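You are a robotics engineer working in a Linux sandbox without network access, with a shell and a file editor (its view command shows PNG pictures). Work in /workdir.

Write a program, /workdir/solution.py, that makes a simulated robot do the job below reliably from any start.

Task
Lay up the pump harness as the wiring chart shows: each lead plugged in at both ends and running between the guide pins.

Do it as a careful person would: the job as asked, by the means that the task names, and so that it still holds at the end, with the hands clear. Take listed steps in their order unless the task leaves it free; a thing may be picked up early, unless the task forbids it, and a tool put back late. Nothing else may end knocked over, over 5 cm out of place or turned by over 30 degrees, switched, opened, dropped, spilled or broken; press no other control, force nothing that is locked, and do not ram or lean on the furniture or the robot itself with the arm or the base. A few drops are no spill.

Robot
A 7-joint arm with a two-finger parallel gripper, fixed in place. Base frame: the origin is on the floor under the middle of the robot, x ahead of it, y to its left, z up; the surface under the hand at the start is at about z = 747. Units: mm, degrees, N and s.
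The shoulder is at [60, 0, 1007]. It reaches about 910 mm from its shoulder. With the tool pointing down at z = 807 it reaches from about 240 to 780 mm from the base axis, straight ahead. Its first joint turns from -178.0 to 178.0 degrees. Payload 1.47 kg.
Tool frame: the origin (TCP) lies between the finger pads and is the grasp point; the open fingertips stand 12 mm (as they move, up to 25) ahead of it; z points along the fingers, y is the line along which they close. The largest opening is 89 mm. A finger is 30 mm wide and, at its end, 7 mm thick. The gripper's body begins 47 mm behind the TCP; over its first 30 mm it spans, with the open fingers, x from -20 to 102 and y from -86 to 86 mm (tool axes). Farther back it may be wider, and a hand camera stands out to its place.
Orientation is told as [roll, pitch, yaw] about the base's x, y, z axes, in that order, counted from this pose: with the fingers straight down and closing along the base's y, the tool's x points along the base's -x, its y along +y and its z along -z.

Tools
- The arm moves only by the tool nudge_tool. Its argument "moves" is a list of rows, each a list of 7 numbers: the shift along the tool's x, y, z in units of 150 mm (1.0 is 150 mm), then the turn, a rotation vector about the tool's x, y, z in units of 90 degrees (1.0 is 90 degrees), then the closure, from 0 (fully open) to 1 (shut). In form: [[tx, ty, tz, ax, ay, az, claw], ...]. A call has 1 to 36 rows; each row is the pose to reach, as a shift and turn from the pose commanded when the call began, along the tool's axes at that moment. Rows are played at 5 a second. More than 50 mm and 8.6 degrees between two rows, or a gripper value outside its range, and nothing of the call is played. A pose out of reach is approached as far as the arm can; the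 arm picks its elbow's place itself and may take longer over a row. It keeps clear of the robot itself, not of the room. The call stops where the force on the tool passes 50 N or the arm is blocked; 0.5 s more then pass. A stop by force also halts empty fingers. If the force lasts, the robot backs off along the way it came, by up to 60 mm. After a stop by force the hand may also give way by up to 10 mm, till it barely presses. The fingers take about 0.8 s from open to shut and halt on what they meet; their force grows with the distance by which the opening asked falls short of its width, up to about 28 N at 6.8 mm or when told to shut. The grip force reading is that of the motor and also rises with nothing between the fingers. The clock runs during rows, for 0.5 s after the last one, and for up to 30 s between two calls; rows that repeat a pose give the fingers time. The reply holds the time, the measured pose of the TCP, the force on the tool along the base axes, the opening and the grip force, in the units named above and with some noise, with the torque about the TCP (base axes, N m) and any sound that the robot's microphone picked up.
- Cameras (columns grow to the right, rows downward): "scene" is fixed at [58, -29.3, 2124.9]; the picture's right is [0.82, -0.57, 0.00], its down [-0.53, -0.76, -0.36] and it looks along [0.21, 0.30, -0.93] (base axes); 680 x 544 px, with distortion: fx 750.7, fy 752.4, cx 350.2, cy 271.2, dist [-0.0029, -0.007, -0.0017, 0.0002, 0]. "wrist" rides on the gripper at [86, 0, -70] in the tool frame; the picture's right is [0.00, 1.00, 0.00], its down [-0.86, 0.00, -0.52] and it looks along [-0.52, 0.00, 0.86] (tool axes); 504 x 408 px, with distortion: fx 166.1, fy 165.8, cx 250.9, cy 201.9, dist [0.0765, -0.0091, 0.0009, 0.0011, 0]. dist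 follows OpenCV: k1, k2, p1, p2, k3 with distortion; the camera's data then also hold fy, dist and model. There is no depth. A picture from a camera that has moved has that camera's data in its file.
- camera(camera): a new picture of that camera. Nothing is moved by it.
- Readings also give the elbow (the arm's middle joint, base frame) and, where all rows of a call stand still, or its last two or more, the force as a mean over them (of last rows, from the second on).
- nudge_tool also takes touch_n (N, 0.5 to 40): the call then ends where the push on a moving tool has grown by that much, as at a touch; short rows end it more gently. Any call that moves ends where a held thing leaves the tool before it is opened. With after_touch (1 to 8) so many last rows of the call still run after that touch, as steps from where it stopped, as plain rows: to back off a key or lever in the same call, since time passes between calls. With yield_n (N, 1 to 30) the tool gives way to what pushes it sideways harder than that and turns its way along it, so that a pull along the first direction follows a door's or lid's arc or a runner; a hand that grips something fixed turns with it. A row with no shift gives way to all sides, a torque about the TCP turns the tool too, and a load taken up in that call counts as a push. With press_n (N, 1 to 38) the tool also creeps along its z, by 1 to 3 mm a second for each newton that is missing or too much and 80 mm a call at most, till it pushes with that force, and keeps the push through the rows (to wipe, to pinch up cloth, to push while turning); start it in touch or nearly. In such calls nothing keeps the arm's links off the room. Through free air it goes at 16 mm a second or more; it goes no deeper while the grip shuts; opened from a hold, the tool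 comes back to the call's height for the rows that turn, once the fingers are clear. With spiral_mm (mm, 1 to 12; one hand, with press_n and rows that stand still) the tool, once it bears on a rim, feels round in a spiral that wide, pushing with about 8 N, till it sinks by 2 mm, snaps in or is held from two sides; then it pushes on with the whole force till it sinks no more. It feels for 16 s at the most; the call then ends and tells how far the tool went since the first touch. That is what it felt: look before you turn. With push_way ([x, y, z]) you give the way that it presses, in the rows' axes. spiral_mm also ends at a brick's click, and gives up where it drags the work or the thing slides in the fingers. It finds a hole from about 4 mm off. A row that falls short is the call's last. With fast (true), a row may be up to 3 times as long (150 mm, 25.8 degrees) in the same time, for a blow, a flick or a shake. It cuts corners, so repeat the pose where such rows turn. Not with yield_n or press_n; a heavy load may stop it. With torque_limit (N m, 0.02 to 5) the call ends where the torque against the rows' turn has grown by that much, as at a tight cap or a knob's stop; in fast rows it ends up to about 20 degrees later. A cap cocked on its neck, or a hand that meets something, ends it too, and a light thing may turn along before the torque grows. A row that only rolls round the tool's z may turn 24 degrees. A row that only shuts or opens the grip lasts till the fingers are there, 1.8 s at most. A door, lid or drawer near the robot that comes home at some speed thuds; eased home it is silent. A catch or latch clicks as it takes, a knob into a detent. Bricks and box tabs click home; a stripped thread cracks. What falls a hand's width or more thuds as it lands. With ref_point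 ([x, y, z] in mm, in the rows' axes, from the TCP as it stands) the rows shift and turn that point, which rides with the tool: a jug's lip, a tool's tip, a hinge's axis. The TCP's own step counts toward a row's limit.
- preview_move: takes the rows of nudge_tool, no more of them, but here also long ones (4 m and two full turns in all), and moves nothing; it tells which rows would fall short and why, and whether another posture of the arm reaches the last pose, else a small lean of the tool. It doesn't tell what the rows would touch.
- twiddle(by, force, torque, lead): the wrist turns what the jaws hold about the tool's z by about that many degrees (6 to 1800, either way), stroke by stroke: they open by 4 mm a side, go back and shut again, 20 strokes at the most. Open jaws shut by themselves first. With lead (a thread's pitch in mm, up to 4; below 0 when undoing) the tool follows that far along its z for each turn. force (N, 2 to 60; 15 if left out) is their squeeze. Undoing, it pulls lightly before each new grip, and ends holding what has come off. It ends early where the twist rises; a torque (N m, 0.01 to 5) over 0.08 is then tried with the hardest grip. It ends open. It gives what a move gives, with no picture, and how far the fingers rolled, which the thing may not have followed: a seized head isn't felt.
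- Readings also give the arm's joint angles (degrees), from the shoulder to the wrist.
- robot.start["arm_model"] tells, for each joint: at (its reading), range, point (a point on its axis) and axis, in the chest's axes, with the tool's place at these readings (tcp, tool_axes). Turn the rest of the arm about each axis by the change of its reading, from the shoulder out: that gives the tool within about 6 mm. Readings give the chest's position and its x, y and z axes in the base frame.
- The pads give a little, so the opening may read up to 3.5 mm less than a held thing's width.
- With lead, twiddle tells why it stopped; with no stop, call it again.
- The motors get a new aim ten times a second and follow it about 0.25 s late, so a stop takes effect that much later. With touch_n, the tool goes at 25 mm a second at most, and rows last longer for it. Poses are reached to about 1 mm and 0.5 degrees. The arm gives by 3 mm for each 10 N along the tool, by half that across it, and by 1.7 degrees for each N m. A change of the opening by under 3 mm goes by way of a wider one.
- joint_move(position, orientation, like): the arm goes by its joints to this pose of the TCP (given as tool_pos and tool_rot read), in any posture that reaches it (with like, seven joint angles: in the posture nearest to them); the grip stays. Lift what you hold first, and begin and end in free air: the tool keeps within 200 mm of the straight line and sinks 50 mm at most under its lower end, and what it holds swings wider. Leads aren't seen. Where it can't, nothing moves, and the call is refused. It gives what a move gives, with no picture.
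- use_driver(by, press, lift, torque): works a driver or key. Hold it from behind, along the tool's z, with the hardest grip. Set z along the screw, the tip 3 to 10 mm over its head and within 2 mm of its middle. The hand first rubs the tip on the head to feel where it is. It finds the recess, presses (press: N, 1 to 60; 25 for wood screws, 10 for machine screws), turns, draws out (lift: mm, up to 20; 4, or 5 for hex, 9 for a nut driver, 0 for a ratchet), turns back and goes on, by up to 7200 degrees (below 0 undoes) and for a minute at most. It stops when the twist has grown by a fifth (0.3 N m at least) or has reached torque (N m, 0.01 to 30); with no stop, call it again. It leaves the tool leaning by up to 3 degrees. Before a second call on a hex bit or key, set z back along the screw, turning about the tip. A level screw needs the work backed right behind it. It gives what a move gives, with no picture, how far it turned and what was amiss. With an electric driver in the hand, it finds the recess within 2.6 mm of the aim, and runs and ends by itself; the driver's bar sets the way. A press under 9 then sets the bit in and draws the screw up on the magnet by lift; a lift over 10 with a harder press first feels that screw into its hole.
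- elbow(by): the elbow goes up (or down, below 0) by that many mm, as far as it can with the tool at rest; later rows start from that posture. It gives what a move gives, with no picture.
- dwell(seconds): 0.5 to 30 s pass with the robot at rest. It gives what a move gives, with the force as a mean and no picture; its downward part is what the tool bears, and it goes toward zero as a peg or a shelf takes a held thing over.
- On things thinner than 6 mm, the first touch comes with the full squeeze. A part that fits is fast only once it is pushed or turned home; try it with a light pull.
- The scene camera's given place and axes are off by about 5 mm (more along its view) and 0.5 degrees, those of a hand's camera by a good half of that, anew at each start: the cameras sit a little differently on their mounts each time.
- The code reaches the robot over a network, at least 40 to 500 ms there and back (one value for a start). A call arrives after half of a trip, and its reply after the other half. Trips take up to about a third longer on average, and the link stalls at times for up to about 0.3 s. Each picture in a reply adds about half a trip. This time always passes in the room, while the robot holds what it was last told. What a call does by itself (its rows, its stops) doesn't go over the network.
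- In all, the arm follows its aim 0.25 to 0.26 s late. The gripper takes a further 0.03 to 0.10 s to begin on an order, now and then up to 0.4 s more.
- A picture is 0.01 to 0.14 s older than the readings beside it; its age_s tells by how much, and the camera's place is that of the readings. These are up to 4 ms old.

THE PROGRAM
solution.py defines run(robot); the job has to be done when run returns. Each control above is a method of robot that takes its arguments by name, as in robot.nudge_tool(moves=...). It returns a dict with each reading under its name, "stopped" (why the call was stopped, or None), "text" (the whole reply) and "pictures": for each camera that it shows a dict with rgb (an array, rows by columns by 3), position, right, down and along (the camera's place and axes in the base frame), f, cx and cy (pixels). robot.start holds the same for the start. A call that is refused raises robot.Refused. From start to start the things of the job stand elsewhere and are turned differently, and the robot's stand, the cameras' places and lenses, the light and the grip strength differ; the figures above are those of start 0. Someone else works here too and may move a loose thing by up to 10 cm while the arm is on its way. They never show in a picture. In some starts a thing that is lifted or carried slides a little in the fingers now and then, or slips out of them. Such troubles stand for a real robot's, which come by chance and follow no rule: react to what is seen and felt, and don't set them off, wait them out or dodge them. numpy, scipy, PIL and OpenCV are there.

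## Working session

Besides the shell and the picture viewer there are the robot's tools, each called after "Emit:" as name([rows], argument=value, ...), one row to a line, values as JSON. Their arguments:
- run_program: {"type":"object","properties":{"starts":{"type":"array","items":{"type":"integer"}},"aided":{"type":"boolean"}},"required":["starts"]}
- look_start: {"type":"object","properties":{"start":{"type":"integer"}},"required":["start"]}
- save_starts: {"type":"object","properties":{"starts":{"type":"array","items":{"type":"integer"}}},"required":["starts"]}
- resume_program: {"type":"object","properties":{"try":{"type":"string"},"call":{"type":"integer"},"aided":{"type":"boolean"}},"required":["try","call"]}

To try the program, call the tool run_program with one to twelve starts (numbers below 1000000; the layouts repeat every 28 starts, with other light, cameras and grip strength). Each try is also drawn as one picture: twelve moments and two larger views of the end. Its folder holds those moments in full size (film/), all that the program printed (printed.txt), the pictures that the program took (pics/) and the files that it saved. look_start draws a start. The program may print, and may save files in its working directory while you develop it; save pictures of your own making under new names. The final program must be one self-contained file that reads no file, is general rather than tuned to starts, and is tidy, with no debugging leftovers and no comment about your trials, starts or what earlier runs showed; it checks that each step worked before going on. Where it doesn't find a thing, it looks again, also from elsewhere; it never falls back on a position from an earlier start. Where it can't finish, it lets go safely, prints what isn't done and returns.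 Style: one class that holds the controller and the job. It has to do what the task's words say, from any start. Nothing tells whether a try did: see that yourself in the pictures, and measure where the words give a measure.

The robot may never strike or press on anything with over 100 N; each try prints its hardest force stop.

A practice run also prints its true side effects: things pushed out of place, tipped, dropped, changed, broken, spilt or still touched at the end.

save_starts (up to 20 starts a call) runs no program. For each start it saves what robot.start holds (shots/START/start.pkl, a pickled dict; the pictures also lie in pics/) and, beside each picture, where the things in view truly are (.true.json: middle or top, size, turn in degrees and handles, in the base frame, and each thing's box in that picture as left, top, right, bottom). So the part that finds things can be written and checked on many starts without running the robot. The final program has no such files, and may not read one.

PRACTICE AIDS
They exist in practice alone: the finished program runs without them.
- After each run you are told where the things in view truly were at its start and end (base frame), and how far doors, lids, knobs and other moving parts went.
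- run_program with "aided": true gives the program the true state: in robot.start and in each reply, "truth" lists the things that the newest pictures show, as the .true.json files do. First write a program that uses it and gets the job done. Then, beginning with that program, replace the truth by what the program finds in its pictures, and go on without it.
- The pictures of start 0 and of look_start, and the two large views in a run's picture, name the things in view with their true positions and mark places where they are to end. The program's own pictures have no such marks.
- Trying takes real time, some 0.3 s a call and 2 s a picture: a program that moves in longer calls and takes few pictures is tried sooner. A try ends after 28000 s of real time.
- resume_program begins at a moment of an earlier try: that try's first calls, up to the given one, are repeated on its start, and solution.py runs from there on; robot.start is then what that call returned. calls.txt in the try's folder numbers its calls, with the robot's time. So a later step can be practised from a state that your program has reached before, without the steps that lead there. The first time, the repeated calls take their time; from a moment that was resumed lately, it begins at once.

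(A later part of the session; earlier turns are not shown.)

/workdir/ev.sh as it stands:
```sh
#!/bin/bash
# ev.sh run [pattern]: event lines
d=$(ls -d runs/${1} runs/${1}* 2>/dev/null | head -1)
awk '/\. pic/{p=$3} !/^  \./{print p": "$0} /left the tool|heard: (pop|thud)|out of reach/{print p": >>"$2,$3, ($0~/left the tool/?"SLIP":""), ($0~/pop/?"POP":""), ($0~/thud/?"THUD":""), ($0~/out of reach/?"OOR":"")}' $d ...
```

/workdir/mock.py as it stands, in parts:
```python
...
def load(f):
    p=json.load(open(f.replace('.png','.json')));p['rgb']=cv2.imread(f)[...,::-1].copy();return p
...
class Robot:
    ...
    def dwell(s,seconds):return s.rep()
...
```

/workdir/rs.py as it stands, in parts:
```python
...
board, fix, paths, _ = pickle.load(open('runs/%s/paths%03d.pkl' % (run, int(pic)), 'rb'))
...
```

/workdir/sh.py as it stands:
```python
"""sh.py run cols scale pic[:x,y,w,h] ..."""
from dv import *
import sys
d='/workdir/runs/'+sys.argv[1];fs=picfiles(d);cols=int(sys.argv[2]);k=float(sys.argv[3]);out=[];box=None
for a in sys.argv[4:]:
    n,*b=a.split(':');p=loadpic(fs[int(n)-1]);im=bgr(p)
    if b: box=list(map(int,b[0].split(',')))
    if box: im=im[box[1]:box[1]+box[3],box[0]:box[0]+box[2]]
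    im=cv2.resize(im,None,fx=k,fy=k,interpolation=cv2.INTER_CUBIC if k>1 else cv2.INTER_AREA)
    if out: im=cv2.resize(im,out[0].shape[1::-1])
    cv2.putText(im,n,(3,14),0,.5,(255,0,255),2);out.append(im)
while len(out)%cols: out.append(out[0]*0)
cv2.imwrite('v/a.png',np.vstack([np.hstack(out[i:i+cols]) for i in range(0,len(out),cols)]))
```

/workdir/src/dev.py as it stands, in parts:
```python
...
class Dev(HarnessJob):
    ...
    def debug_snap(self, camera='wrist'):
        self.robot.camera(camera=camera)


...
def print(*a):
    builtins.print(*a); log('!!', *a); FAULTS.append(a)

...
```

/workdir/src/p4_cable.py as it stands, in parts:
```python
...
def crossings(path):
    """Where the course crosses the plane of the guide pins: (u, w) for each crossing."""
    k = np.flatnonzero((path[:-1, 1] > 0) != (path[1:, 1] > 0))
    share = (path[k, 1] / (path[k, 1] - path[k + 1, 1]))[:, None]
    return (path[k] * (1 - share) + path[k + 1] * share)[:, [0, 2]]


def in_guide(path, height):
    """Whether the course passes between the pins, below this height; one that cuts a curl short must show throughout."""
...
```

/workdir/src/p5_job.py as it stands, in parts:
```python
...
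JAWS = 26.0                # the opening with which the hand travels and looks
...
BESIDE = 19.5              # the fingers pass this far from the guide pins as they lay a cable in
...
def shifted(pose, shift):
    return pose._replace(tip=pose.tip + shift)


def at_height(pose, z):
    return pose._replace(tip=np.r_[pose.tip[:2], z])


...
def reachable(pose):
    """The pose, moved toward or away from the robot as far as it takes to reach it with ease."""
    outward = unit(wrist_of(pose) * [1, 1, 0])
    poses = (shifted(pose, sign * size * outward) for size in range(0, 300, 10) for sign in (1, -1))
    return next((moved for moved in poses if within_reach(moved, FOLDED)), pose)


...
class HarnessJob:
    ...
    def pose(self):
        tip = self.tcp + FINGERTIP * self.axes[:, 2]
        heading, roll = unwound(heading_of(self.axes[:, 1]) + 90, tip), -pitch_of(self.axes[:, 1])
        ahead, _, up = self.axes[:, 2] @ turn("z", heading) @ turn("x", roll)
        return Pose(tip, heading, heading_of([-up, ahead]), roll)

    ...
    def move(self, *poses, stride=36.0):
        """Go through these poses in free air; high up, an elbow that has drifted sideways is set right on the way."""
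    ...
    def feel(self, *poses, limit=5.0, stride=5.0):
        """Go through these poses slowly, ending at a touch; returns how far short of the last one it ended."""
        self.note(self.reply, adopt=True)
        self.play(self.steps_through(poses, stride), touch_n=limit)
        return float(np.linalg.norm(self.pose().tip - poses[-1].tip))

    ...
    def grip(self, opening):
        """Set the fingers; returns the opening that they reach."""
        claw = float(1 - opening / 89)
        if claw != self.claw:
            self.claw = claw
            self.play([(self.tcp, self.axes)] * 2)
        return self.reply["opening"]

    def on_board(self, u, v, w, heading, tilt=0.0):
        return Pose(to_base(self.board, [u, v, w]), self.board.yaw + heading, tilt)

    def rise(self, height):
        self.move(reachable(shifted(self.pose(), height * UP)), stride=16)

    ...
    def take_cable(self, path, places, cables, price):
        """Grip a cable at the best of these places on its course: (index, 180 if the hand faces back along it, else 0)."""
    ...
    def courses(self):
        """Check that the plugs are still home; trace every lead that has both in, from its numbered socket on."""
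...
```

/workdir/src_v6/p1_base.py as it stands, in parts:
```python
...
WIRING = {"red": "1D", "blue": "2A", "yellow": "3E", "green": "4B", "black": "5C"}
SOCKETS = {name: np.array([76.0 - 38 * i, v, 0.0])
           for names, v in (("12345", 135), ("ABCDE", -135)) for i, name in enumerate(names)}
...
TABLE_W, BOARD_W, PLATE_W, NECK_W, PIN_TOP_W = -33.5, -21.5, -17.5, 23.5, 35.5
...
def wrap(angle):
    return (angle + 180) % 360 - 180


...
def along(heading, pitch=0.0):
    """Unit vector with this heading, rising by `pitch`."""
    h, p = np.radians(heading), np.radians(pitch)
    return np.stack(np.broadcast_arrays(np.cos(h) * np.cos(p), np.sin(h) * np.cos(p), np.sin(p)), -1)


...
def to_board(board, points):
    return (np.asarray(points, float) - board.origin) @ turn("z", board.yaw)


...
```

View /workdir/v/a.png

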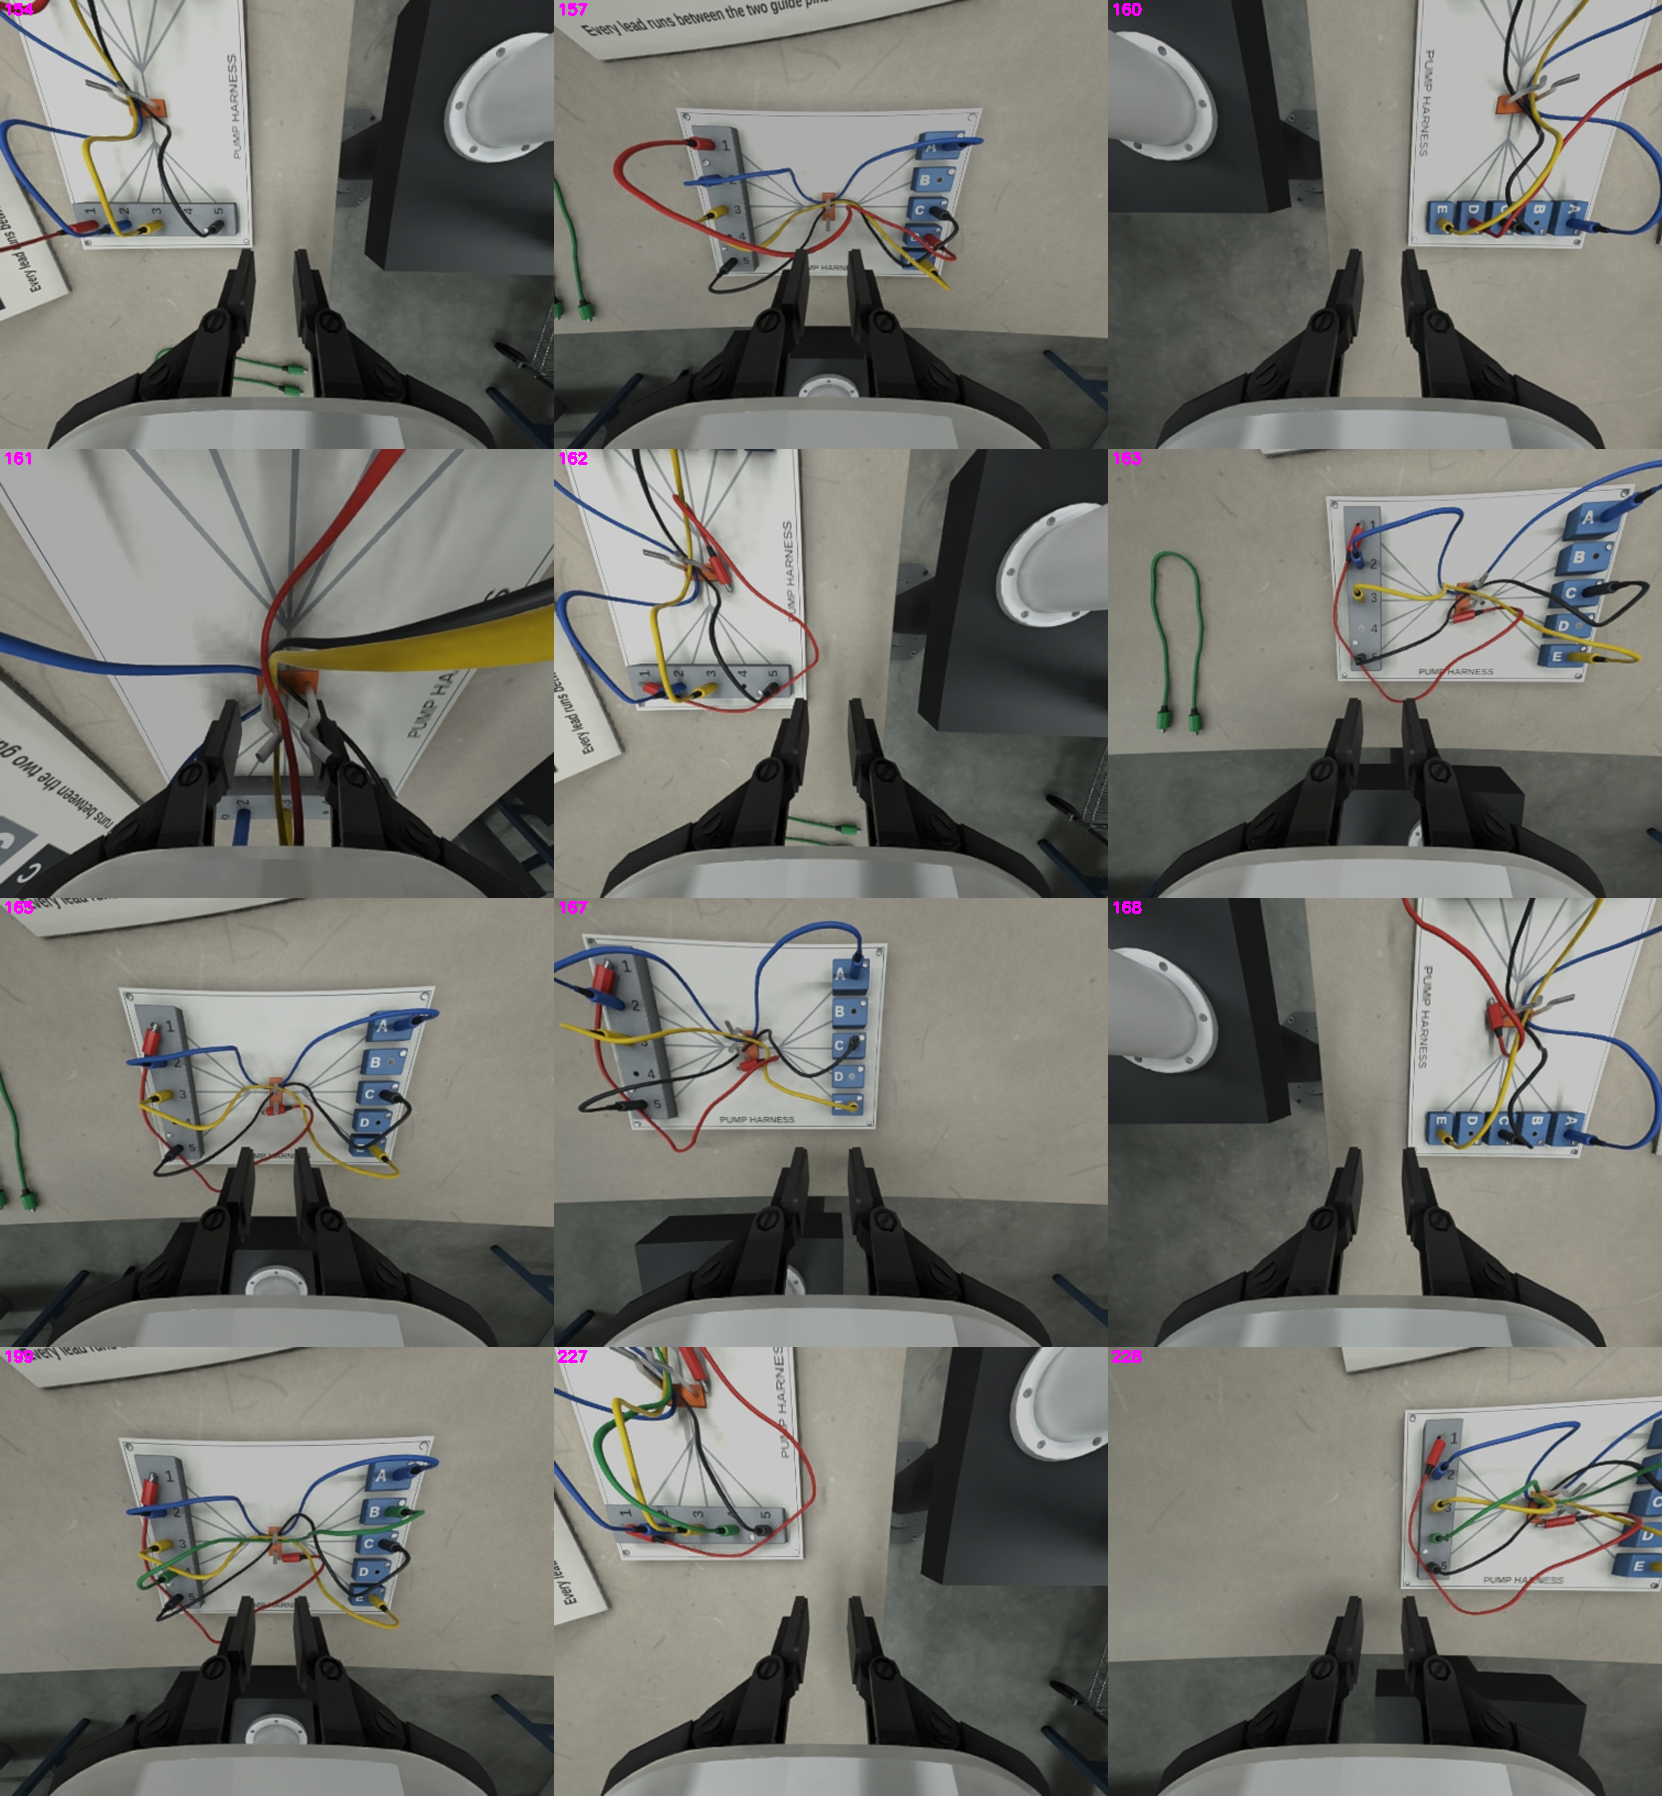

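```bash
cd /workdir; W=200 ./lg.sh 031_start126 'heard: pop' 2 2 2;  W=200 ./lg.sh 031_start132 'heard: pop' 9 1 2; sed -n '/def look_from/,/def survey/p' src/p5_job.py; python3 - <<'EOF'
from dv import *
for r,k,c in (('031_start126',152,'red'),('031_start126',160,'red'),('031_start132',32,'black'),('031_start132',48,'black'),('031_start132',342,'black'),('030_start121',164,'black'),('030_start121',172,'black')):
    b,f,P,_=pickle.load(open('runs/%s/paths%03d.pkl'%(r,k),'rb'))
    print(r,k,' '.join('%d,%d,%d'%tuple(x) for x in P[c][::16,:3]))
EOF
python3 sh.py 031_start132 3 1.1 16 19 22 25 26 29 33 37 41 49 98 163
```

```text
  . 646 1224s 6  P: [483 21 860];F: [0 -0 1];op: 44.3 [-3 0 6 136 0 44 93]
  . 647 1225s 2  P: [483 21 860];F: [-0 0 -0];op: 26.5 [-3 0 6 136 0 44 93]
  . 648 1228s 12  P: [328 126 910];F: [0 -1 -0];op: 26.5;heard: pop pop [6 -25 28 148 -4 64 123]
  . 650 1232s 10  P: [344 119 947];F: [0 -0 0];op: 26.5 [17 -36 17 154 -10 57 81]
  . 651 1234s 10  P: [367 105 929];F: [-0 -0 0];op: 26.5 [26 -41 -4 164 -16 39 33]
  . 665 1210s 10 {'touch_n': 5.0} P: [390 -101 897];F: [0 0 0];op: 17.5 [8 -20 -25 147 -9 53 43]
  . 666 1211s 2  P: [390 -101 897];F: [0 -1 0];op: 2.7 [8 -20 -25 147 -9 53 43]
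  . 667 1216s 10 {'touch_n': 4} P: [476 -81 885];F: [-1 0 -0];op: 2.7 [9 -2 -20 134 -1 49 79]
  . 668 1220s 21 {'touch_n': 4} P: [475 -79 786];F: [-0 0 1];op: 2.7 [8 11 -18 138 6 32 75]
  . 669 1221s 2 {'touch_n': 4} P: [468 -80 785];F: [1 -0 2];op: 2.7 [8 10 -18 140 6 30 74]
  . 670 1223s 2  P: [467 -80 785];F: [-0 -0 1];op: 43.4 [8 10 -18 140 6 30 75]
  . 672 1224s 2  P: [467 -77 784];F: [0 0 0];op: 43.4 [8 10 -18 141 5 30 75]
  . 673 1226s 6  P: [467 -76 854];F: [0 -0 -1];op: 43.4 [8 -1 -19 138 -1 42 80]
  . 674 1227s 2  P: [467 -76 854];F: [0 0 -0];op: 26.7 [8 -1 -19 138 -1 42 80]
  . 675 1230s 11  P: [325 15 906];F: [-0 0 0];op: 26.7;heard: pop [14 -34 3 158 -18 62 115]
  . 677 1233s 10  P: [356 19 945];F: [0 0 -0];op: 26.7 [22 -44 -7 160 -27 57 75]
    def look_from(self, u, v, w, heading, tilt):
        """A picture with the camera at this place over the board, or as near to it as the arm reaches."""
        pose = self.on_board(u, v, w, heading, tilt)
        self.travel(reachable(shifted(pose, hand_axes(pose) @ ([0, 0, FINGERTIP] - CAMERA))))
        return self.picture()

    def survey(self, middle=0.0):
031_start126 152 75,135,36 73,131,66 75,115,93 81,89,111 88,60,120 97,31,127 108,2,130 110,-25,121 94,-45,104 66,-47,89 37,-54,78 11,-69,68 -8,-92,63 -29,-116,61 -38,-134,43
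031_start126 160 75,135,36 72,137,66 63,133,96 48,116,118 33,90,128 20,62,136 9,34,144 10,4,143 18,-14,122 17,-17,94 8,-28,67 -2,-54,58 -9,-81,56 -26,-106,61 -36,-132,52
031_start132 32 -76,135,36 -87,127,61 -108,105,62 -125,80,53 -143,59,38 -159,33,31 -171,4,32 -169,-22,45 -145,-39,55 -115,-43,46 -87,-55,36 -62,-75,31 -40,-97,33 -22,-119,47 -1,-132,41
031_start132 48 -76,135,36 -88,129,58 -110,106,55 -130,83,47 -150,60,40 -160,33,47 -156,11,69 -136,7,91 -117,-16,92 -96,-30,75 -78,-47,55 -61,-70,41 -41,-94,42 -21,-115,52 -1,-130,43
031_start132 342 -75,134,36 -82,126,61 -86,97,71 -85,66,80 -77,38,92 -54,22,103 -22,21,107 3,23,95 8,-6,91 -3,-34,84 -26,-56,86 -43,-82,85 -38,-111,77 -15,-127,63 0,-134,38
030_start121 164 -75,135,36 -68,132,64 -46,119,82 -21,104,94 8,94,96 36,83,94 64,70,89 85,51,79 82,22,71 60,0,67 40,-24,63 25,-52,60 12,-80,58 3,-111,58 0,-133,41
030_start121 172 -75,135,36 -68,130,64 -51,112,83 -29,89,89 -4,71,85 16,56,67 31,46,41 29,31,15 12,7,10 2,-13,26 0,-33,50 -2,-55,73 -7,-85,73 -2,-115,63 0,-134,40
```

View /workdir/v/a.png

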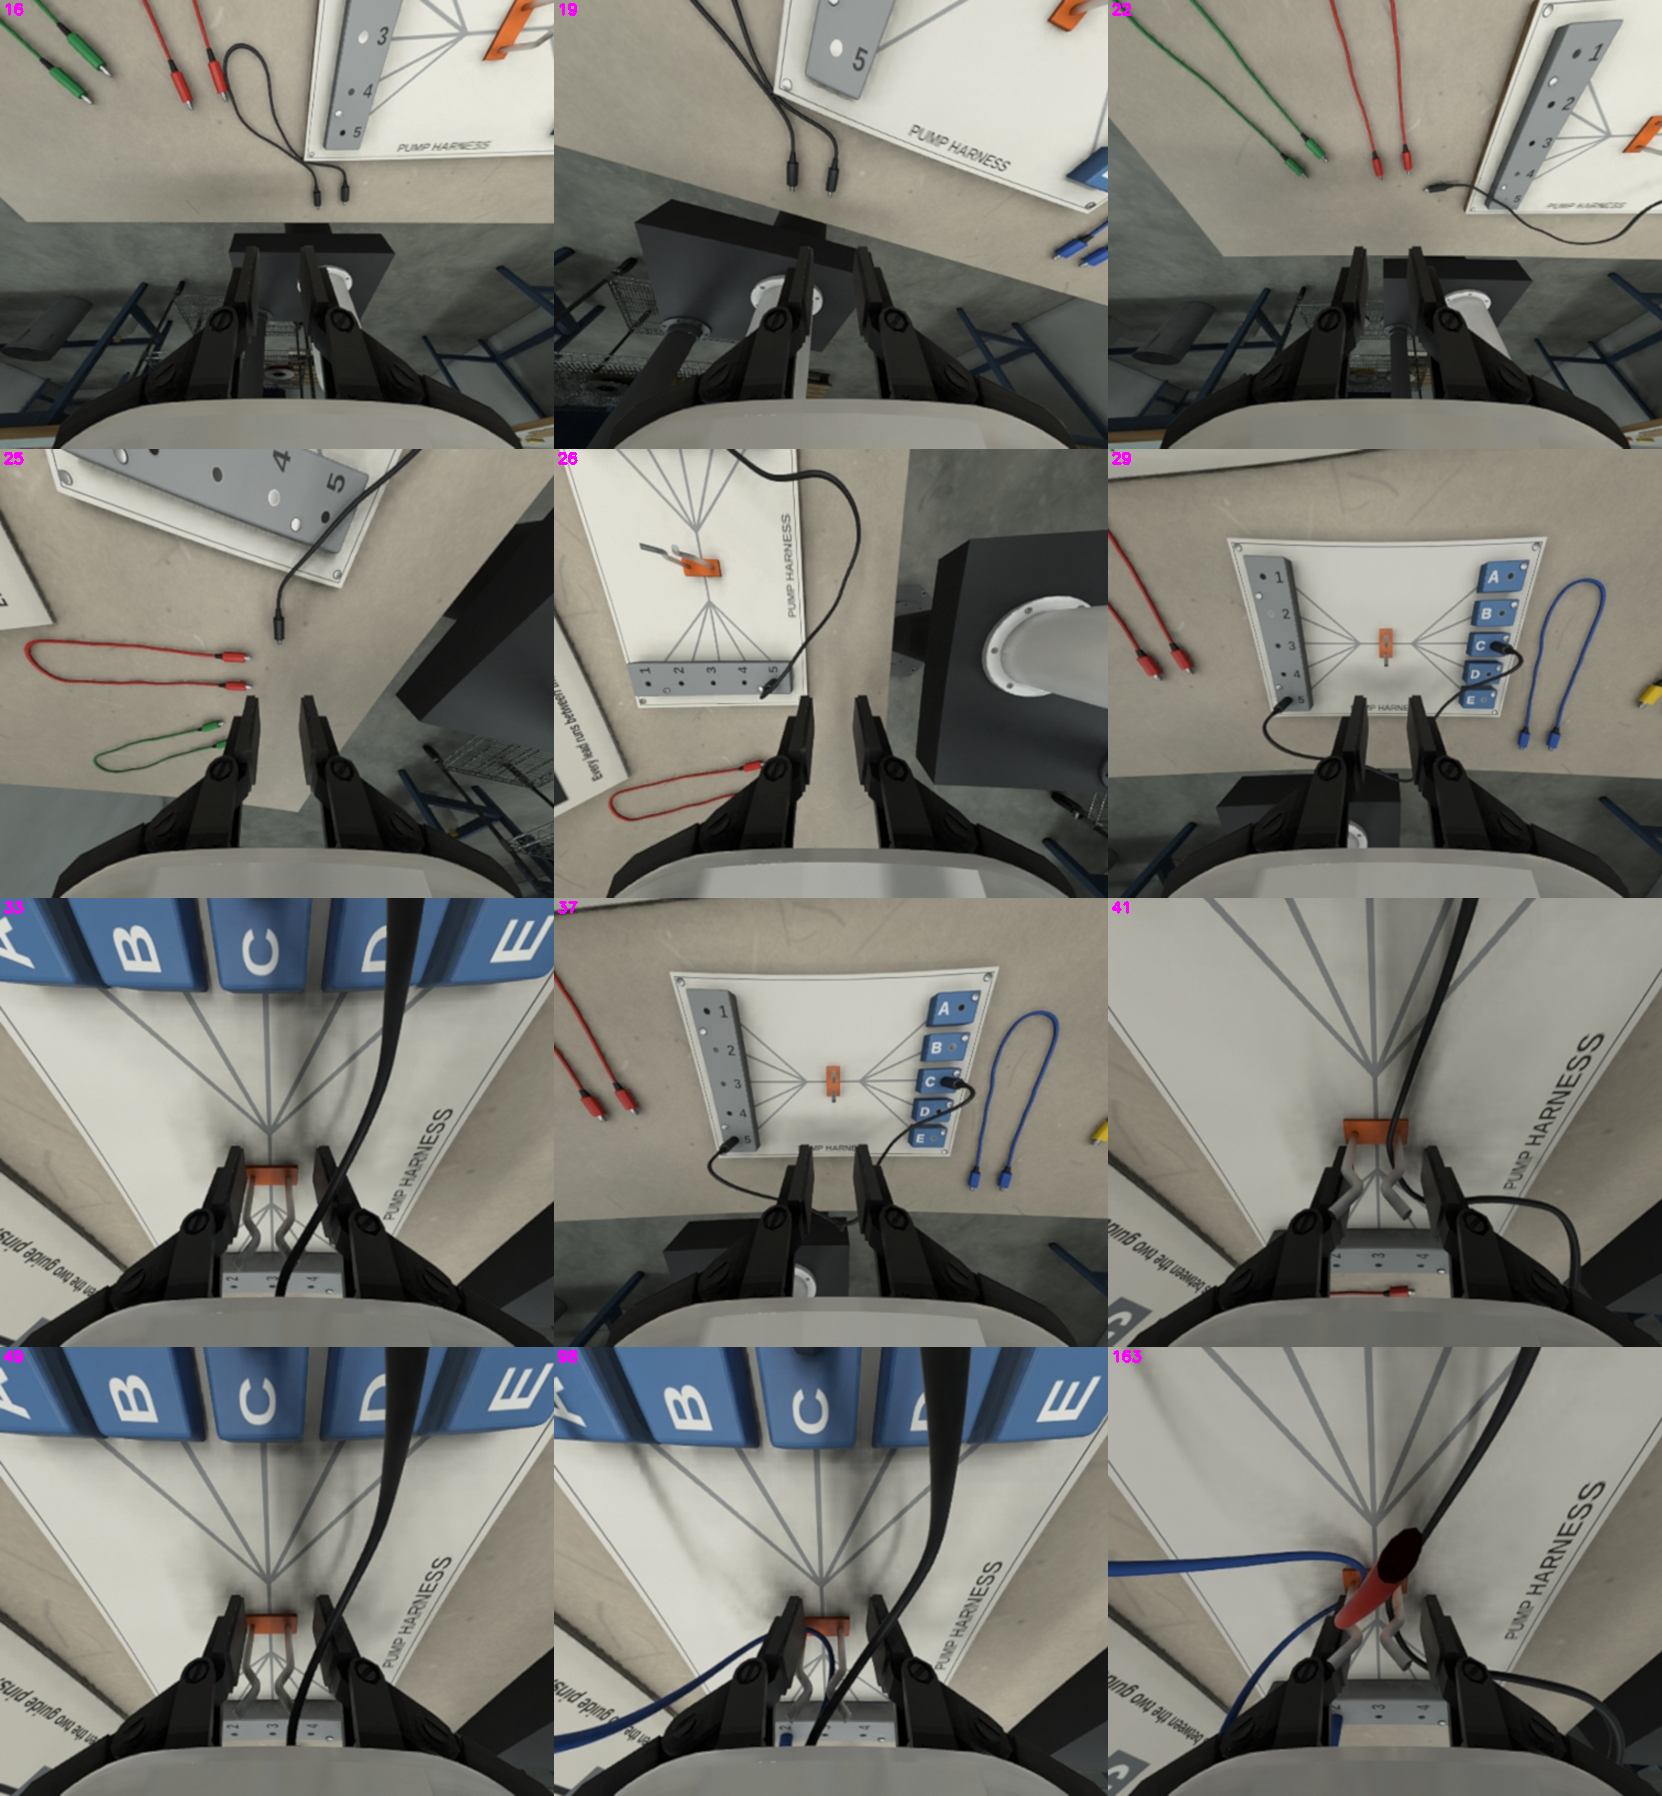

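```bash
cd /workdir; cat rs.py x1.py; grep -n "camera" runs/031_start132/calls.txt | sed -n '31,33p;47,49p'; grep -n "camera" runs/031_start126/calls.txt | sed -n '152p'; sed -n 1,60p runs/031_start132/log.txt | grep -v '^  \.'; ./ev.sh 031_start132 | sed -n 1,12p
```

```text
"""rs.py run pic home exp.py : build a solution.py that resumes with the board of that run and runs experiment(j, paths)"""
import sys, pickle, base64, subprocess
from dv import *
subprocess.run(['./bd.sh'])
run, pic, home, exp = sys.argv[1:5]
board, fix, paths, _ = pickle.load(open('runs/%s/paths%03d.pkl' % (run, int(pic)), 'rb'))
n = int(run.split('start')[1])
import os
model = pickle.load(open('shots/%d/start.pkl' % (n if os.path.exists('shots/%d' % n) else n % 28), 'rb'))['arm_model']
blob = base64.b64encode(pickle.dumps((board.origin.tolist(), board.yaw, fix.tolist(), {c: None if p is None else p.round(2).tolist() for c, p in paths.items()}, model)))
open('solution.py', 'a').write('''

import base64
%s

def run(robot):
    origin, yaw, fix, paths, model = pickle.loads(base64.b64decode(%r))
    spy = Spy(robot); spy.start = dict(robot.start); spy.start.setdefault('arm_model', model)
    j = Dev(spy); j.board = SimpleNamespace(origin=np.array(origin), yaw=yaw); j.fix = np.array(fix); j.home = set(%r); j.claw = 1 - robot.start['opening'] / 89
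    try: experiment(j, {c: None if p is None else np.array(p) for c, p in paths.items()})
    except Abort: builtins.print('ABORT')
    except Exception as e:
        log(traceback.format_exc()); print('CRASH', repr(e))
''' % (open(exp).read(), blob, home))
subprocess.run(['python3', '-m', 'py_compile', 'solution.py'])
def down(j, colour, paths, side, bias=0):
    path = paths[colour]
    first, second = (np.linalg.norm(SOCKETS[name]) for name in WIRING[colour])
    middle = len(path) + (first - second) / 2 + bias
    others = [course[:, :3] for other, course in paths.items() if other != colour and course is not None]
    k, turned = j.take_cable(path, range(int(middle / 2) - 30, int(middle / 2) + 31), others,
                                lambda k, heading: abs(middle - 2 * k - side * BESIDE) / 3 + abs(wrap(heading + 90)) / 60)
    v, heading = side * BESIDE, turned - 90
    now = j.pose()
    lifted = at_height(now, max(j.board.origin[2] + PIN_TOP_W + 15, now.tip[2] + 8))
    j.feel(reachable(lifted), j.on_board(0, v, PIN_TOP_W + 50, heading), limit=4, stride=10)
    j.feel(*(j.on_board(0, v, w, heading) for w in (PIN_TOP_W + 15, -13)), limit=4)
    return v, heading

def experiment(j, paths):
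    for side, wide in ((1, 14), (-1, 44)):
        v, heading = down(j, 'black', paths, side)
        j.feel(shifted(j.pose(), -8 * along(j.board.yaw)), limit=4)
        j.debug_snap()
        j.grip(wide); j.debug_snap()
        j.rise(15); j.debug_snap()
        j.rise(15); j.debug_snap()
        j.rise(40); j.debug_snap()
        j.grip(JAWS)
        paths = j.courses()
        if in_guide(paths['black'], 25): break
124:124 217.7 s camera
128:128 224.8 s camera
138:138 251.3 s camera
188:188 335.8 s camera
192:192 343.0 s camera
202:202 369.5 s camera
599:599 1126.2 s camera
namespace(origin=array([475.45917202, -99.98209712, 773.60971574]), yaw=0.050652313052313325) [ 0.05  0.19 -0.24 -1.25 -1.97  4.74]
OVER Counter() {'red': 100.0, 'blue': np.float64(1.7103383448063676), 'yellow': np.float64(2.607985052607294), 'green': 100.0, 'black': 100.0}
OVER Counter() {'red': np.float64(2.3630168478022533), 'blue': np.float64(1.7103383448063676), 'yellow': np.float64(2.607985052607294), 'green': np.float64(2.8406783341419395), 'black': np.float64(0.8288890503778266)}
LEAD black
PLUG black fit 0.81 at [-171.  102.  -28.] h 20 p 13
PLUG black fit 0.76 at [-179.  146.  -28.] h 19 p 12
PLUG black fit 0.80 at [-170.  103.  -27.] h 11 p 0
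13: LEAD black
16: PLUG black fit 0.76 at [-179 146 -28] h 19 p 12
19: PLUG black fit 0.80 at [-170 103 -27] h 11 p 0
19: DEPTH 4.6 4.6 0.0 5
19: SPOT [-27 284 -28]
22: PLUG black fit 0.58 at [-69 228 -27] h -74 p 13
25: PLUG black fit 0.83 at [-69 228 -24] h -72 p 15
25: DEPTH 7 7.0 0.0 5
32: PATHS bla:460 x[[-173 34]] u0
32: SEAT 
32: LAY black 240
32: GRASP 460 258 [-143.3 -39.8 55 0.7] h -15 t -5 r 0.0 cost 5.7
```

```bash
cd /workdir; cat > xl.py <<'EOF'
def show(paths, colour):
    p = paths.get(colour)
    builtins.print(None if p is None else '%d %s | %s' % (2 * len(p), crossings(p).round().astype(int).tolist(), ' '.join('%d,%d,%d' % tuple(x) for x in p[::19, :3])))

def grab(j, colour, paths, side, bias=0):
    path = paths[colour]
    first, second = (np.linalg.norm(SOCKETS[name]) for name in WIRING[colour])
    middle = len(path) + (first - second) / 2 + bias
    others = [course[:, :3] for other, course in paths.items() if other != colour and course is not None]
    k, turned = j.take_cable(path, range(int(middle / 2) - 30, int(middle / 2) + 31), others,
                                lambda k, heading: abs(middle - 2 * k - side * BESIDE) / 2 + abs(wrap(heading + 90)) / 60)
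    now = j.pose()
    builtins.print('grab', 2 * k, middle, turned, path[k].round(), round(now.heading - j.board.yaw), round(now.tilt), j.reply['opening'])
    return side * BESIDE, turned - 90, reachable(at_height(now, max(j.board.origin[2] + PIN_TOP_W + 15, now.tip[2] + 8)))

def leave(j, v, colour):
    j.grip(44); j.debug_snap()
    j.move(shifted(j.pose(), np.copysign(3, v) * along(j.board.yaw + 90)))
    j.rise(30); j.debug_snap()
    j.rise(140)
    j.grip(JAWS)
    paths = j.courses(); show(paths, colour)
    return paths

EOF
cat > xa.py <<'EOF'
def experiment(j, paths):
    v, heading, lifted = grab(j, 'black', paths, 1)
    j.debug_snap()
    j.feel(lifted, j.on_board(0, v, PIN_TOP_W + 50, heading), limit=4, stride=10); j.debug_snap()
    j.feel(*(j.on_board(0, v, w, heading) for w in (PIN_TOP_W + 15, -13)), limit=4)
    j.feel(at_height(j.on_board(-8, v, 0, heading), j.pose().tip[2]), limit=4); j.debug_snap()
    j.robot.dwell(seconds=10); j.debug_snap()
    leave(j, v, 'black')
EOF
cat xl.py xa.py > /tmp/x.py; python3 rs.py 031_start132 32 5C /tmp/x.py
```

```text
(no output)
```

Emit:
resume_program(try="031_start132", call=128)

```text
start 132: the program ran to its end; ended at 303 s after 40 calls; force stops 0; side effects: none; picture: runs/033_start132/film.png
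truly, at the start (base frame, mm): red harness lead middle [574.0, 228.0, 743.0]; red harness plug middle [440.0, 222.0, 746.0], turned -78.0 degrees; red harness plug middle [449.0, 179.0, 746.0], turned -78.0 degrees; blue harness lead middle [449.0, -342.0, 743.0]; blue harness plug middle [317.0, -323.0, 746.0], turned -88.0 degrees; blue harness plug middle [318.0, -367.0, 746.0], turned -88.0 degrees; yellow harness lead middle [521.0, -523.0, 743.0]; yellow harness plug middle [398.0, -470.0, 746.0], turned -104.0 degrees; yellow harness plug middle [388.0, -513.0, 746.0], turned -104.0 degrees; green harness lead middle [559.0, 403.0, 743.0]; green harness plug middle [439.0, 344.0, 746.0], turned -54.0 degrees; green harness plug middle [465.0, 308.0, 746.0], turned -54.0 degrees; black harness lead middle [392.0, 103.0, 743.0]; black harness plug middle [296.0, 46.0, 746.0], turned -79.0 degrees; black harness plug middle [305.0, 3.0, 746.0], turned -79.0 degrees
truly, at the end (base frame, mm): red harness lead middle [574.0, 228.0, 743.0]; red harness plug middle [440.0, 222.0, 746.0], turned -78.0 degrees; red harness plug middle [449.0, 179.0, 746.0], turned -78.0 degrees; blue harness lead middle [448.0, -342.0, 743.0]; blue harness plug middle [317.0, -323.0, 746.0], turned -88.0 degrees; blue harness plug middle [317.0, -367.0, 746.0], turned -88.0 degrees; yellow harness lead middle [521.0, -523.0, 743.0]; yellow harness plug middle [398.0, -470.0, 746.0], turned -104.0 degrees; yellow harness plug middle [388.0, -513.0, 746.0], turned -104.0 degrees; green harness lead middle [559.0, 403.0, 743.0]; green harness plug middle [439.0, 344.0, 746.0], turned -54.0 degrees; green harness plug middle [465.0, 308.0, 746.0], turned -54.0 degrees; black harness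 lead middle [446.0, -91.0, 814.0]; black harness plug middle [399.0, 35.0, 785.0], turned 5.0 degrees; black harness plug middle [475.0, -235.0, 785.0], turned -4.0 degrees
grab 220 239.96128065039977 0 [-171.  -20.   44.    1.] -63 25 2.6
456 [[4, 18]] | -76,135,36 -80,131,71 -60,110,92 -34,83,93 -12,60,75 0,43,43 5,11,25 -7,-14,5 -28,-37,-13 -35,-73,-7 -30,-102,14 -16,-119,43
```

```bash
cd /workdir; python3 sh.py 033_start132 3 1.1 1 2 3 4 5 6 7 10 13; grep -v pic runs/033_start132/log.txt | cut -c1-150 | head -24
```

```text
GRASP 460 220 [-171.   -19.9   44.     0.8] h -63 t 25 r 0.0 cost 6.6
  . 1 229s nudge 11  P: [344.5, -190.6, 948.6];F: [0.0, 0.0, -0.2];op: 26.0;elbow: [6.3, 69.4, 1294.1] [-50, -27, 4, 148, 26, 59, -96]
  . 2 232s nudge 11  P: [373.3, -134.0, 948.2];F: [-0.5, 0.3, -0.1];op: 26.0;elbow: [-34.2, 165.1, 1235.9] [-52, -48, 32, 163, 34, 41, -19]
  . 3 234s nudge 10  P: [393.5, -104.0, 867.5];F: [-0.2, 0.3, 0.6];op: 26.0;elbow: [19.7, 156.1, 1253.4] [-60, -37, 59, 163, 22, 26, 41]
  . 4 235s nudge 2  P: [393.9, -104.0, 867.6];F: [0.3, -0.4, 0.3];mean force: [0.04, 0.06, 0.17];op: 17.9;elbow: [19.7, 156.1, 1253.4] [-60, -37, 59, 
  . 5 243s nudge 25 {'touch_n': 5.0} P: [303.2, -114.4, 831.2];F: [-0.2, 0.2, -0.1];op: 17.9;elbow: [-99.9, -63.8, 1248.7] [11, -44, -36, 177, -69, 44
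  . 6 244s nudge 2  P: [302.9, -114.0, 830.9];F: [-0.3, 0.8, -0.3];mean force: [-0.06, 0.05, 0.09];op: 2.6;elbow: [-101.8, -64.0, 1247.4] [11, -44, -3
  . 8 252s nudge 21 {'touch_n': 4} P: [474.2, -82.0, 884.2];F: [0.7, 0.3, 0.4];op: 2.6;elbow: [96.5, -20.6, 1298.4] [34, -4, -45, 134, -4, 48, 82]
  . 10 257s nudge 21 {'touch_n': 4} P: [476.7, -79.9, 784.8];F: [-0.1, 0.1, 0.1];op: 2.6;elbow: [175.9, 32.9, 1279.5] [33, 15, -43, 138, 19, 33, 65]
  . 11 258s nudge 2 {'touch_n': 4} P: [466.9, -80.0, 786.1];F: [0.4, 0.0, 0.5];op: 2.6;elbow: [164.6, 29.1, 1288.4] [34, 13, -44, 140, 17, 32, 66]
  . 13 269s dwell 0  P: [467.0, -79.9, 786.1];F: [0.8, -0.2, 0.3];mean force: [0.11, 0.02, 0.16];op: 2.6;elbow: [164.6, 29.1, 1288.4] [34, 13, -44, 14
  . 15 270s nudge 2  P: [467.0, -79.9, 786.0];F: [-0.3, -0.3, 0.8];mean force: [-0.16, -0.13, -0.06];op: 44.4;elbow: [164.6, 29.1, 1288.4] [34, 13, -4
  . 17 272s nudge 2  P: [467.7, -77.7, 785.8];F: [0.4, 1.0, -0.1];op: 44.4;elbow: [164.6, 29.1, 1288.4] [34, 13, -44, 140, 17, 32, 66]
  . 18 273s nudge 3  P: [466.3, -76.4, 815.3];F: [0.1, -0.6, 0.0];op: 44.4;elbow: [135.5, 12.2, 1294.7] [37, 6, -48, 140, 8, 36, 73]
  . 20 275s nudge 10  P: [464.2, -77.4, 956.7];F: [0.7, -0.5, -0.3];op: 44.4;elbow: [48.3, -56.1, 1297.4] [38, -15, -45, 130, -12, 61, 89]
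  . 21 277s nudge 2  P: [464.2, -77.4, 956.7];F: [0.5, 0.2, -0.4];mean force: [-0.21, -0.06, 0.08];op: 26.5;elbow: [48.3, -56.1, 1297.4] [38, -15, -45
  . 22 278s joint 0  P: [467.1, -77.0, 955.9];F: [0.6, -0.2, 0.7];op: 26.5;elbow: [61.4, 0.0, 1304.3] [-10, -10, 0, 130, 0, 60, 79]
  . 23 281s nudge 8  P: [324.0, 29.1, 910.5];F: [0.4, 0.2, -0.4];op: 26.5;elbow: [-71.8, 21.8, 1272.3] [-2, -36, 21, 157, -6, 62, 107]
  . 25 284s nudge 10  P: [360.4, 19.2, 947.2];F: [0.1, 0.1, 0.3];op: 26.5;elbow: [-99.9, -12.9, 1254.6] [7, -43, 6, 160, -14, 54, 64]
  . 26 286s nudge 10  P: [397.8, 5.6, 928.0];F: [-0.2, 0.2, -0.2];op: 26.5;elbow: [-80.3, -57.6, 1263.6] [17, -40, -18, 163, -19, 37, 15]
  . 28 288s nudge 7  P: [526.8, 5.3, 940.4];F: [0.1, -0.6, 0.8];op: 26.5;elbow: [85.8, -15.2, 1302.5] [27, -6, -26, 130, -4, 46, 3]
  . 30 290s nudge 7  P: [450.9, -100.2, 921.8];F: [0.1, -0.3, 0.0];op: 26.5;elbow: [10.4, -47.0, 1295.8] [18, -20, -33, 145, -12, 41, -7]
  . 32 292s joint 0  P: [450.6, -100.2, 921.9];F: [-1.0, -0.6, -0.3];op: 26.5;elbow: [26.8, 11.8, 1301.6] [-15, -17, 0, 146, 5, 40, -19]
  . 33 294s nudge 7  P: [527.4, -204.5, 940.5];F: [-1.0, 0.5, 0.3];op: 26.5;elbow: [122.8, -28.9, 1296.3] [-18, 3, -7, 121, 6, 47, -29]
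```

View /workdir/v/a.png

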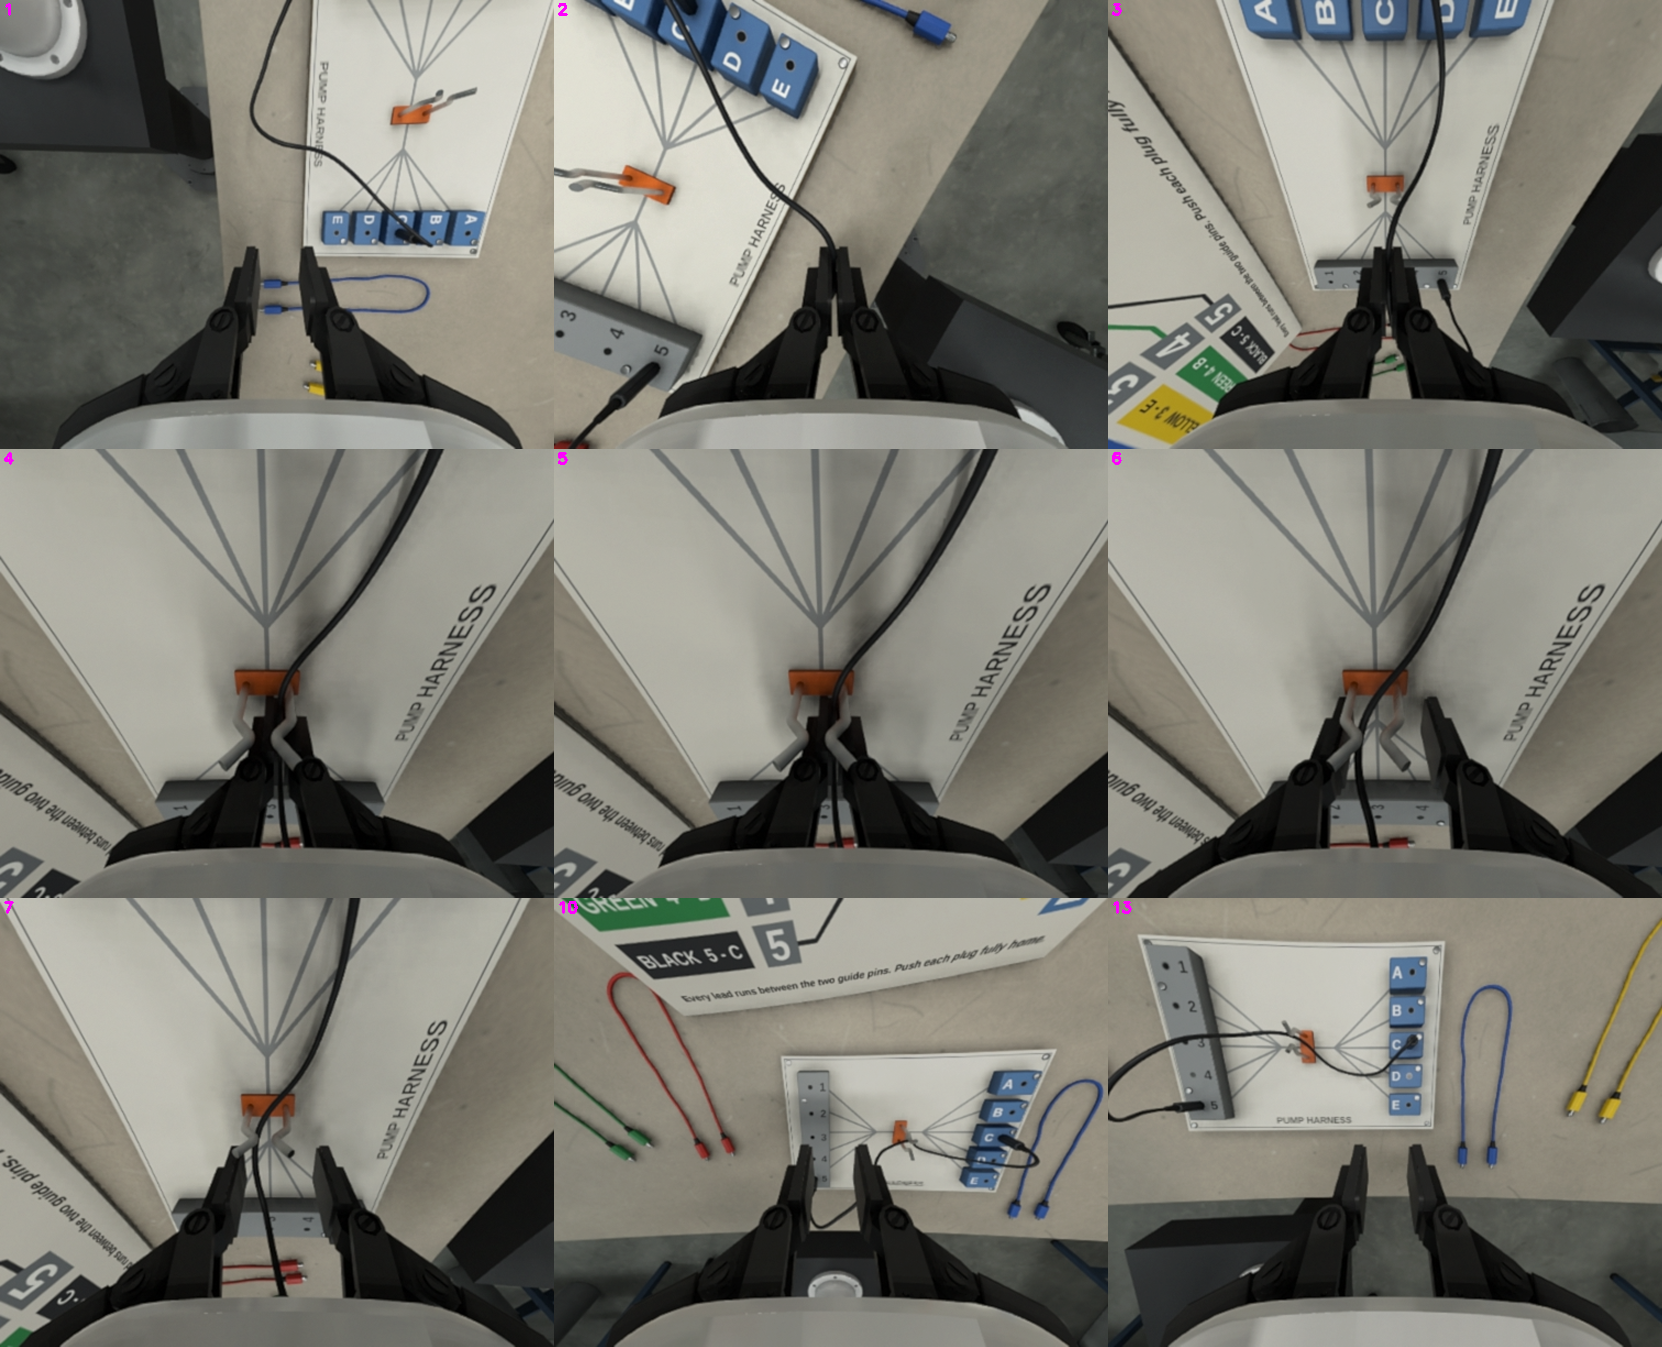

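```bash
cd /workdir; cat > xl2.py <<'EOF'
def lay(j, colour, paths, side=1, bias=0, yaw=0, R=33, pitch=0, roll=0, dwell=0, du=0):
    v, heading, lifted = grab(j, colour, paths, side, bias)
    j.feel(lifted, j.on_board(0, v, PIN_TOP_W + 50, heading), limit=4, stride=10)
    j.feel(*(j.on_board(0, v, w, heading) for w in (PIN_TOP_W + 15, -13)), limit=4)
    w = to_board(j.board, j.pose().tip)[2]
    out = lambda a, r: np.r_[(side * r * along(90 - a))[:2], w]
    a = j.feel(j.on_board(*out(0, R), heading), limit=4)
    last = j.on_board(*(out(yaw, R) + [du, 0, 0]), heading - yaw, pitch)._replace(roll=roll)
    b = j.feel(j.on_board(*(out(yaw / 2, R) + [du / 2, 0, 0]), heading - yaw / 2, pitch / 2)._replace(roll=roll / 2), last, limit=4)
    builtins.print('w', round(w), 'short', round(a), round(b))
    if dwell: j.robot.dwell(seconds=dwell)
    j.debug_snap()
    j.grip(44); j.debug_snap()
    j.rise(30); j.debug_snap()
    j.rise(150)
    j.grip(JAWS)
    paths = j.courses(); show(paths, colour)
    return paths

EOF
cat > xa.py <<'EOF'
def experiment(j, paths):
    for kw in (dict(yaw=55, R=34), dict(yaw=-55, R=34)):
        paths = lay(j, 'red', paths, **kw)
        if in_guide(paths.get('red'), 25): break
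EOF
cat xl.py xl2.py xa.py > /tmp/x.py; python3 rs.py 031_start126 152 5C2A3E1D /tmp/x.py
```

```text
(no output)
```

Emit:
resume_program(try="031_start126", call=599)

```text
start 126: the program ran to its end; ended at 1266 s after 73 calls; force stops 0; side effects: none; picture: runs/034_start126/film.png
truly, at the start (base frame, mm): red harness lead middle [509.0, 312.0, 743.0]; red harness plug middle [392.0, 318.0, 746.0], turned -75.0 degrees; red harness plug middle [367.0, 297.0, 746.0], turned -88.0 degrees; blue harness lead middle [413.0, -283.0, 743.0]; blue harness plug middle [284.0, -249.0, 746.0], turned -95.0 degrees; blue harness plug middle [280.0, -293.0, 746.0], turned -95.0 degrees; yellow harness lead middle [491.0, -381.0, 743.0]; yellow harness plug middle [359.0, -367.0, 746.0], turned -86.0 degrees; yellow harness plug middle [361.0, -411.0, 746.0], turned -86.0 degrees; green harness lead middle [428.0, 393.0, 743.0]; green harness plug middle [301.0, 436.0, 746.0], turned -104.0 degrees; green harness plug middle [295.0, 394.0, 746.0], turned -96.0 degrees; black harness lead middle [441.0, 218.0, 743.0]; black harness plug middle [315.0, 210.0, 746.0], turned -91.0 degrees; black harness plug middle [315.0, 166.0, 746.0], turned -91.0 degrees; wiring chart middle [755.0, 51.0, 873.0], turned -82.0 degrees
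truly, at the end (base frame, mm): red harness lead middle [480.0, 15.0, 817.0]; red harness plug middle [437.0, -135.0, 785.0], turned 172.0 degrees; red harness plug middle [551.0, 135.0, 785.0], turned 95.0 degrees; blue harness lead middle [520.0, 2.0, 809.0]; blue harness plug middle [513.0, 135.0, 785.0], turned -173.0 degrees; blue harness plug middle [551.0, -134.0, 785.0], turned 40.0 degrees; yellow harness lead middle [449.0, 2.0, 816.0]; yellow harness plug middle [475.0, 135.0, 785.0], turned -173.0 degrees; yellow harness plug middle [399.0, -135.0, 785.0], turned -50.0 degrees; green harness lead middle [428.0, 393.0, 743.0]; green harness plug middle [301.0, 436.0, 746.0], turned -104.0 degrees; green harness plug middle [295.0, 394.0, 746.0], turned -96.0 degrees; black harness lead middle [438.0, -1.0, 808.0]; black harness plug middle [399.0, 135.0, 785.0], turned 141.0 degrees; black harness plug middle [475.0, -135.0, 786.0], turned -4.0 degrees
grab 216 236.33817461537024 0 [112. -18. 122.   1.] -95 -22 2.9
w -11 short 0 0
454 [[-22, 102]] | 75,135,36 69,138,71 49,134,103 19,115,112 -8,90,112 -33,62,114 -38,27,123 -22,1,105 -15,-12,72 -17,-47,59 -20,-84,60 -35,-118,59
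grab 216 234.33817461537024 0 [-39.  40. 125.   1.] -92 6 3.2
w -8 short 0 0
454 [[2, 23]] | 75,135,36 65,132,69 40,118,93 13,96,81 -7,77,57 -24,54,33 -14,20,29 6,-7,17 8,-36,-2 -3,-66,11 -14,-90,38 -34,-116,55
```

```bash
cd /workdir; python3 sh.py 034_start126 3 1.5 2:80,40,350,300 3 4 12 13 14 18 20 16
```

```text
(no output)
```

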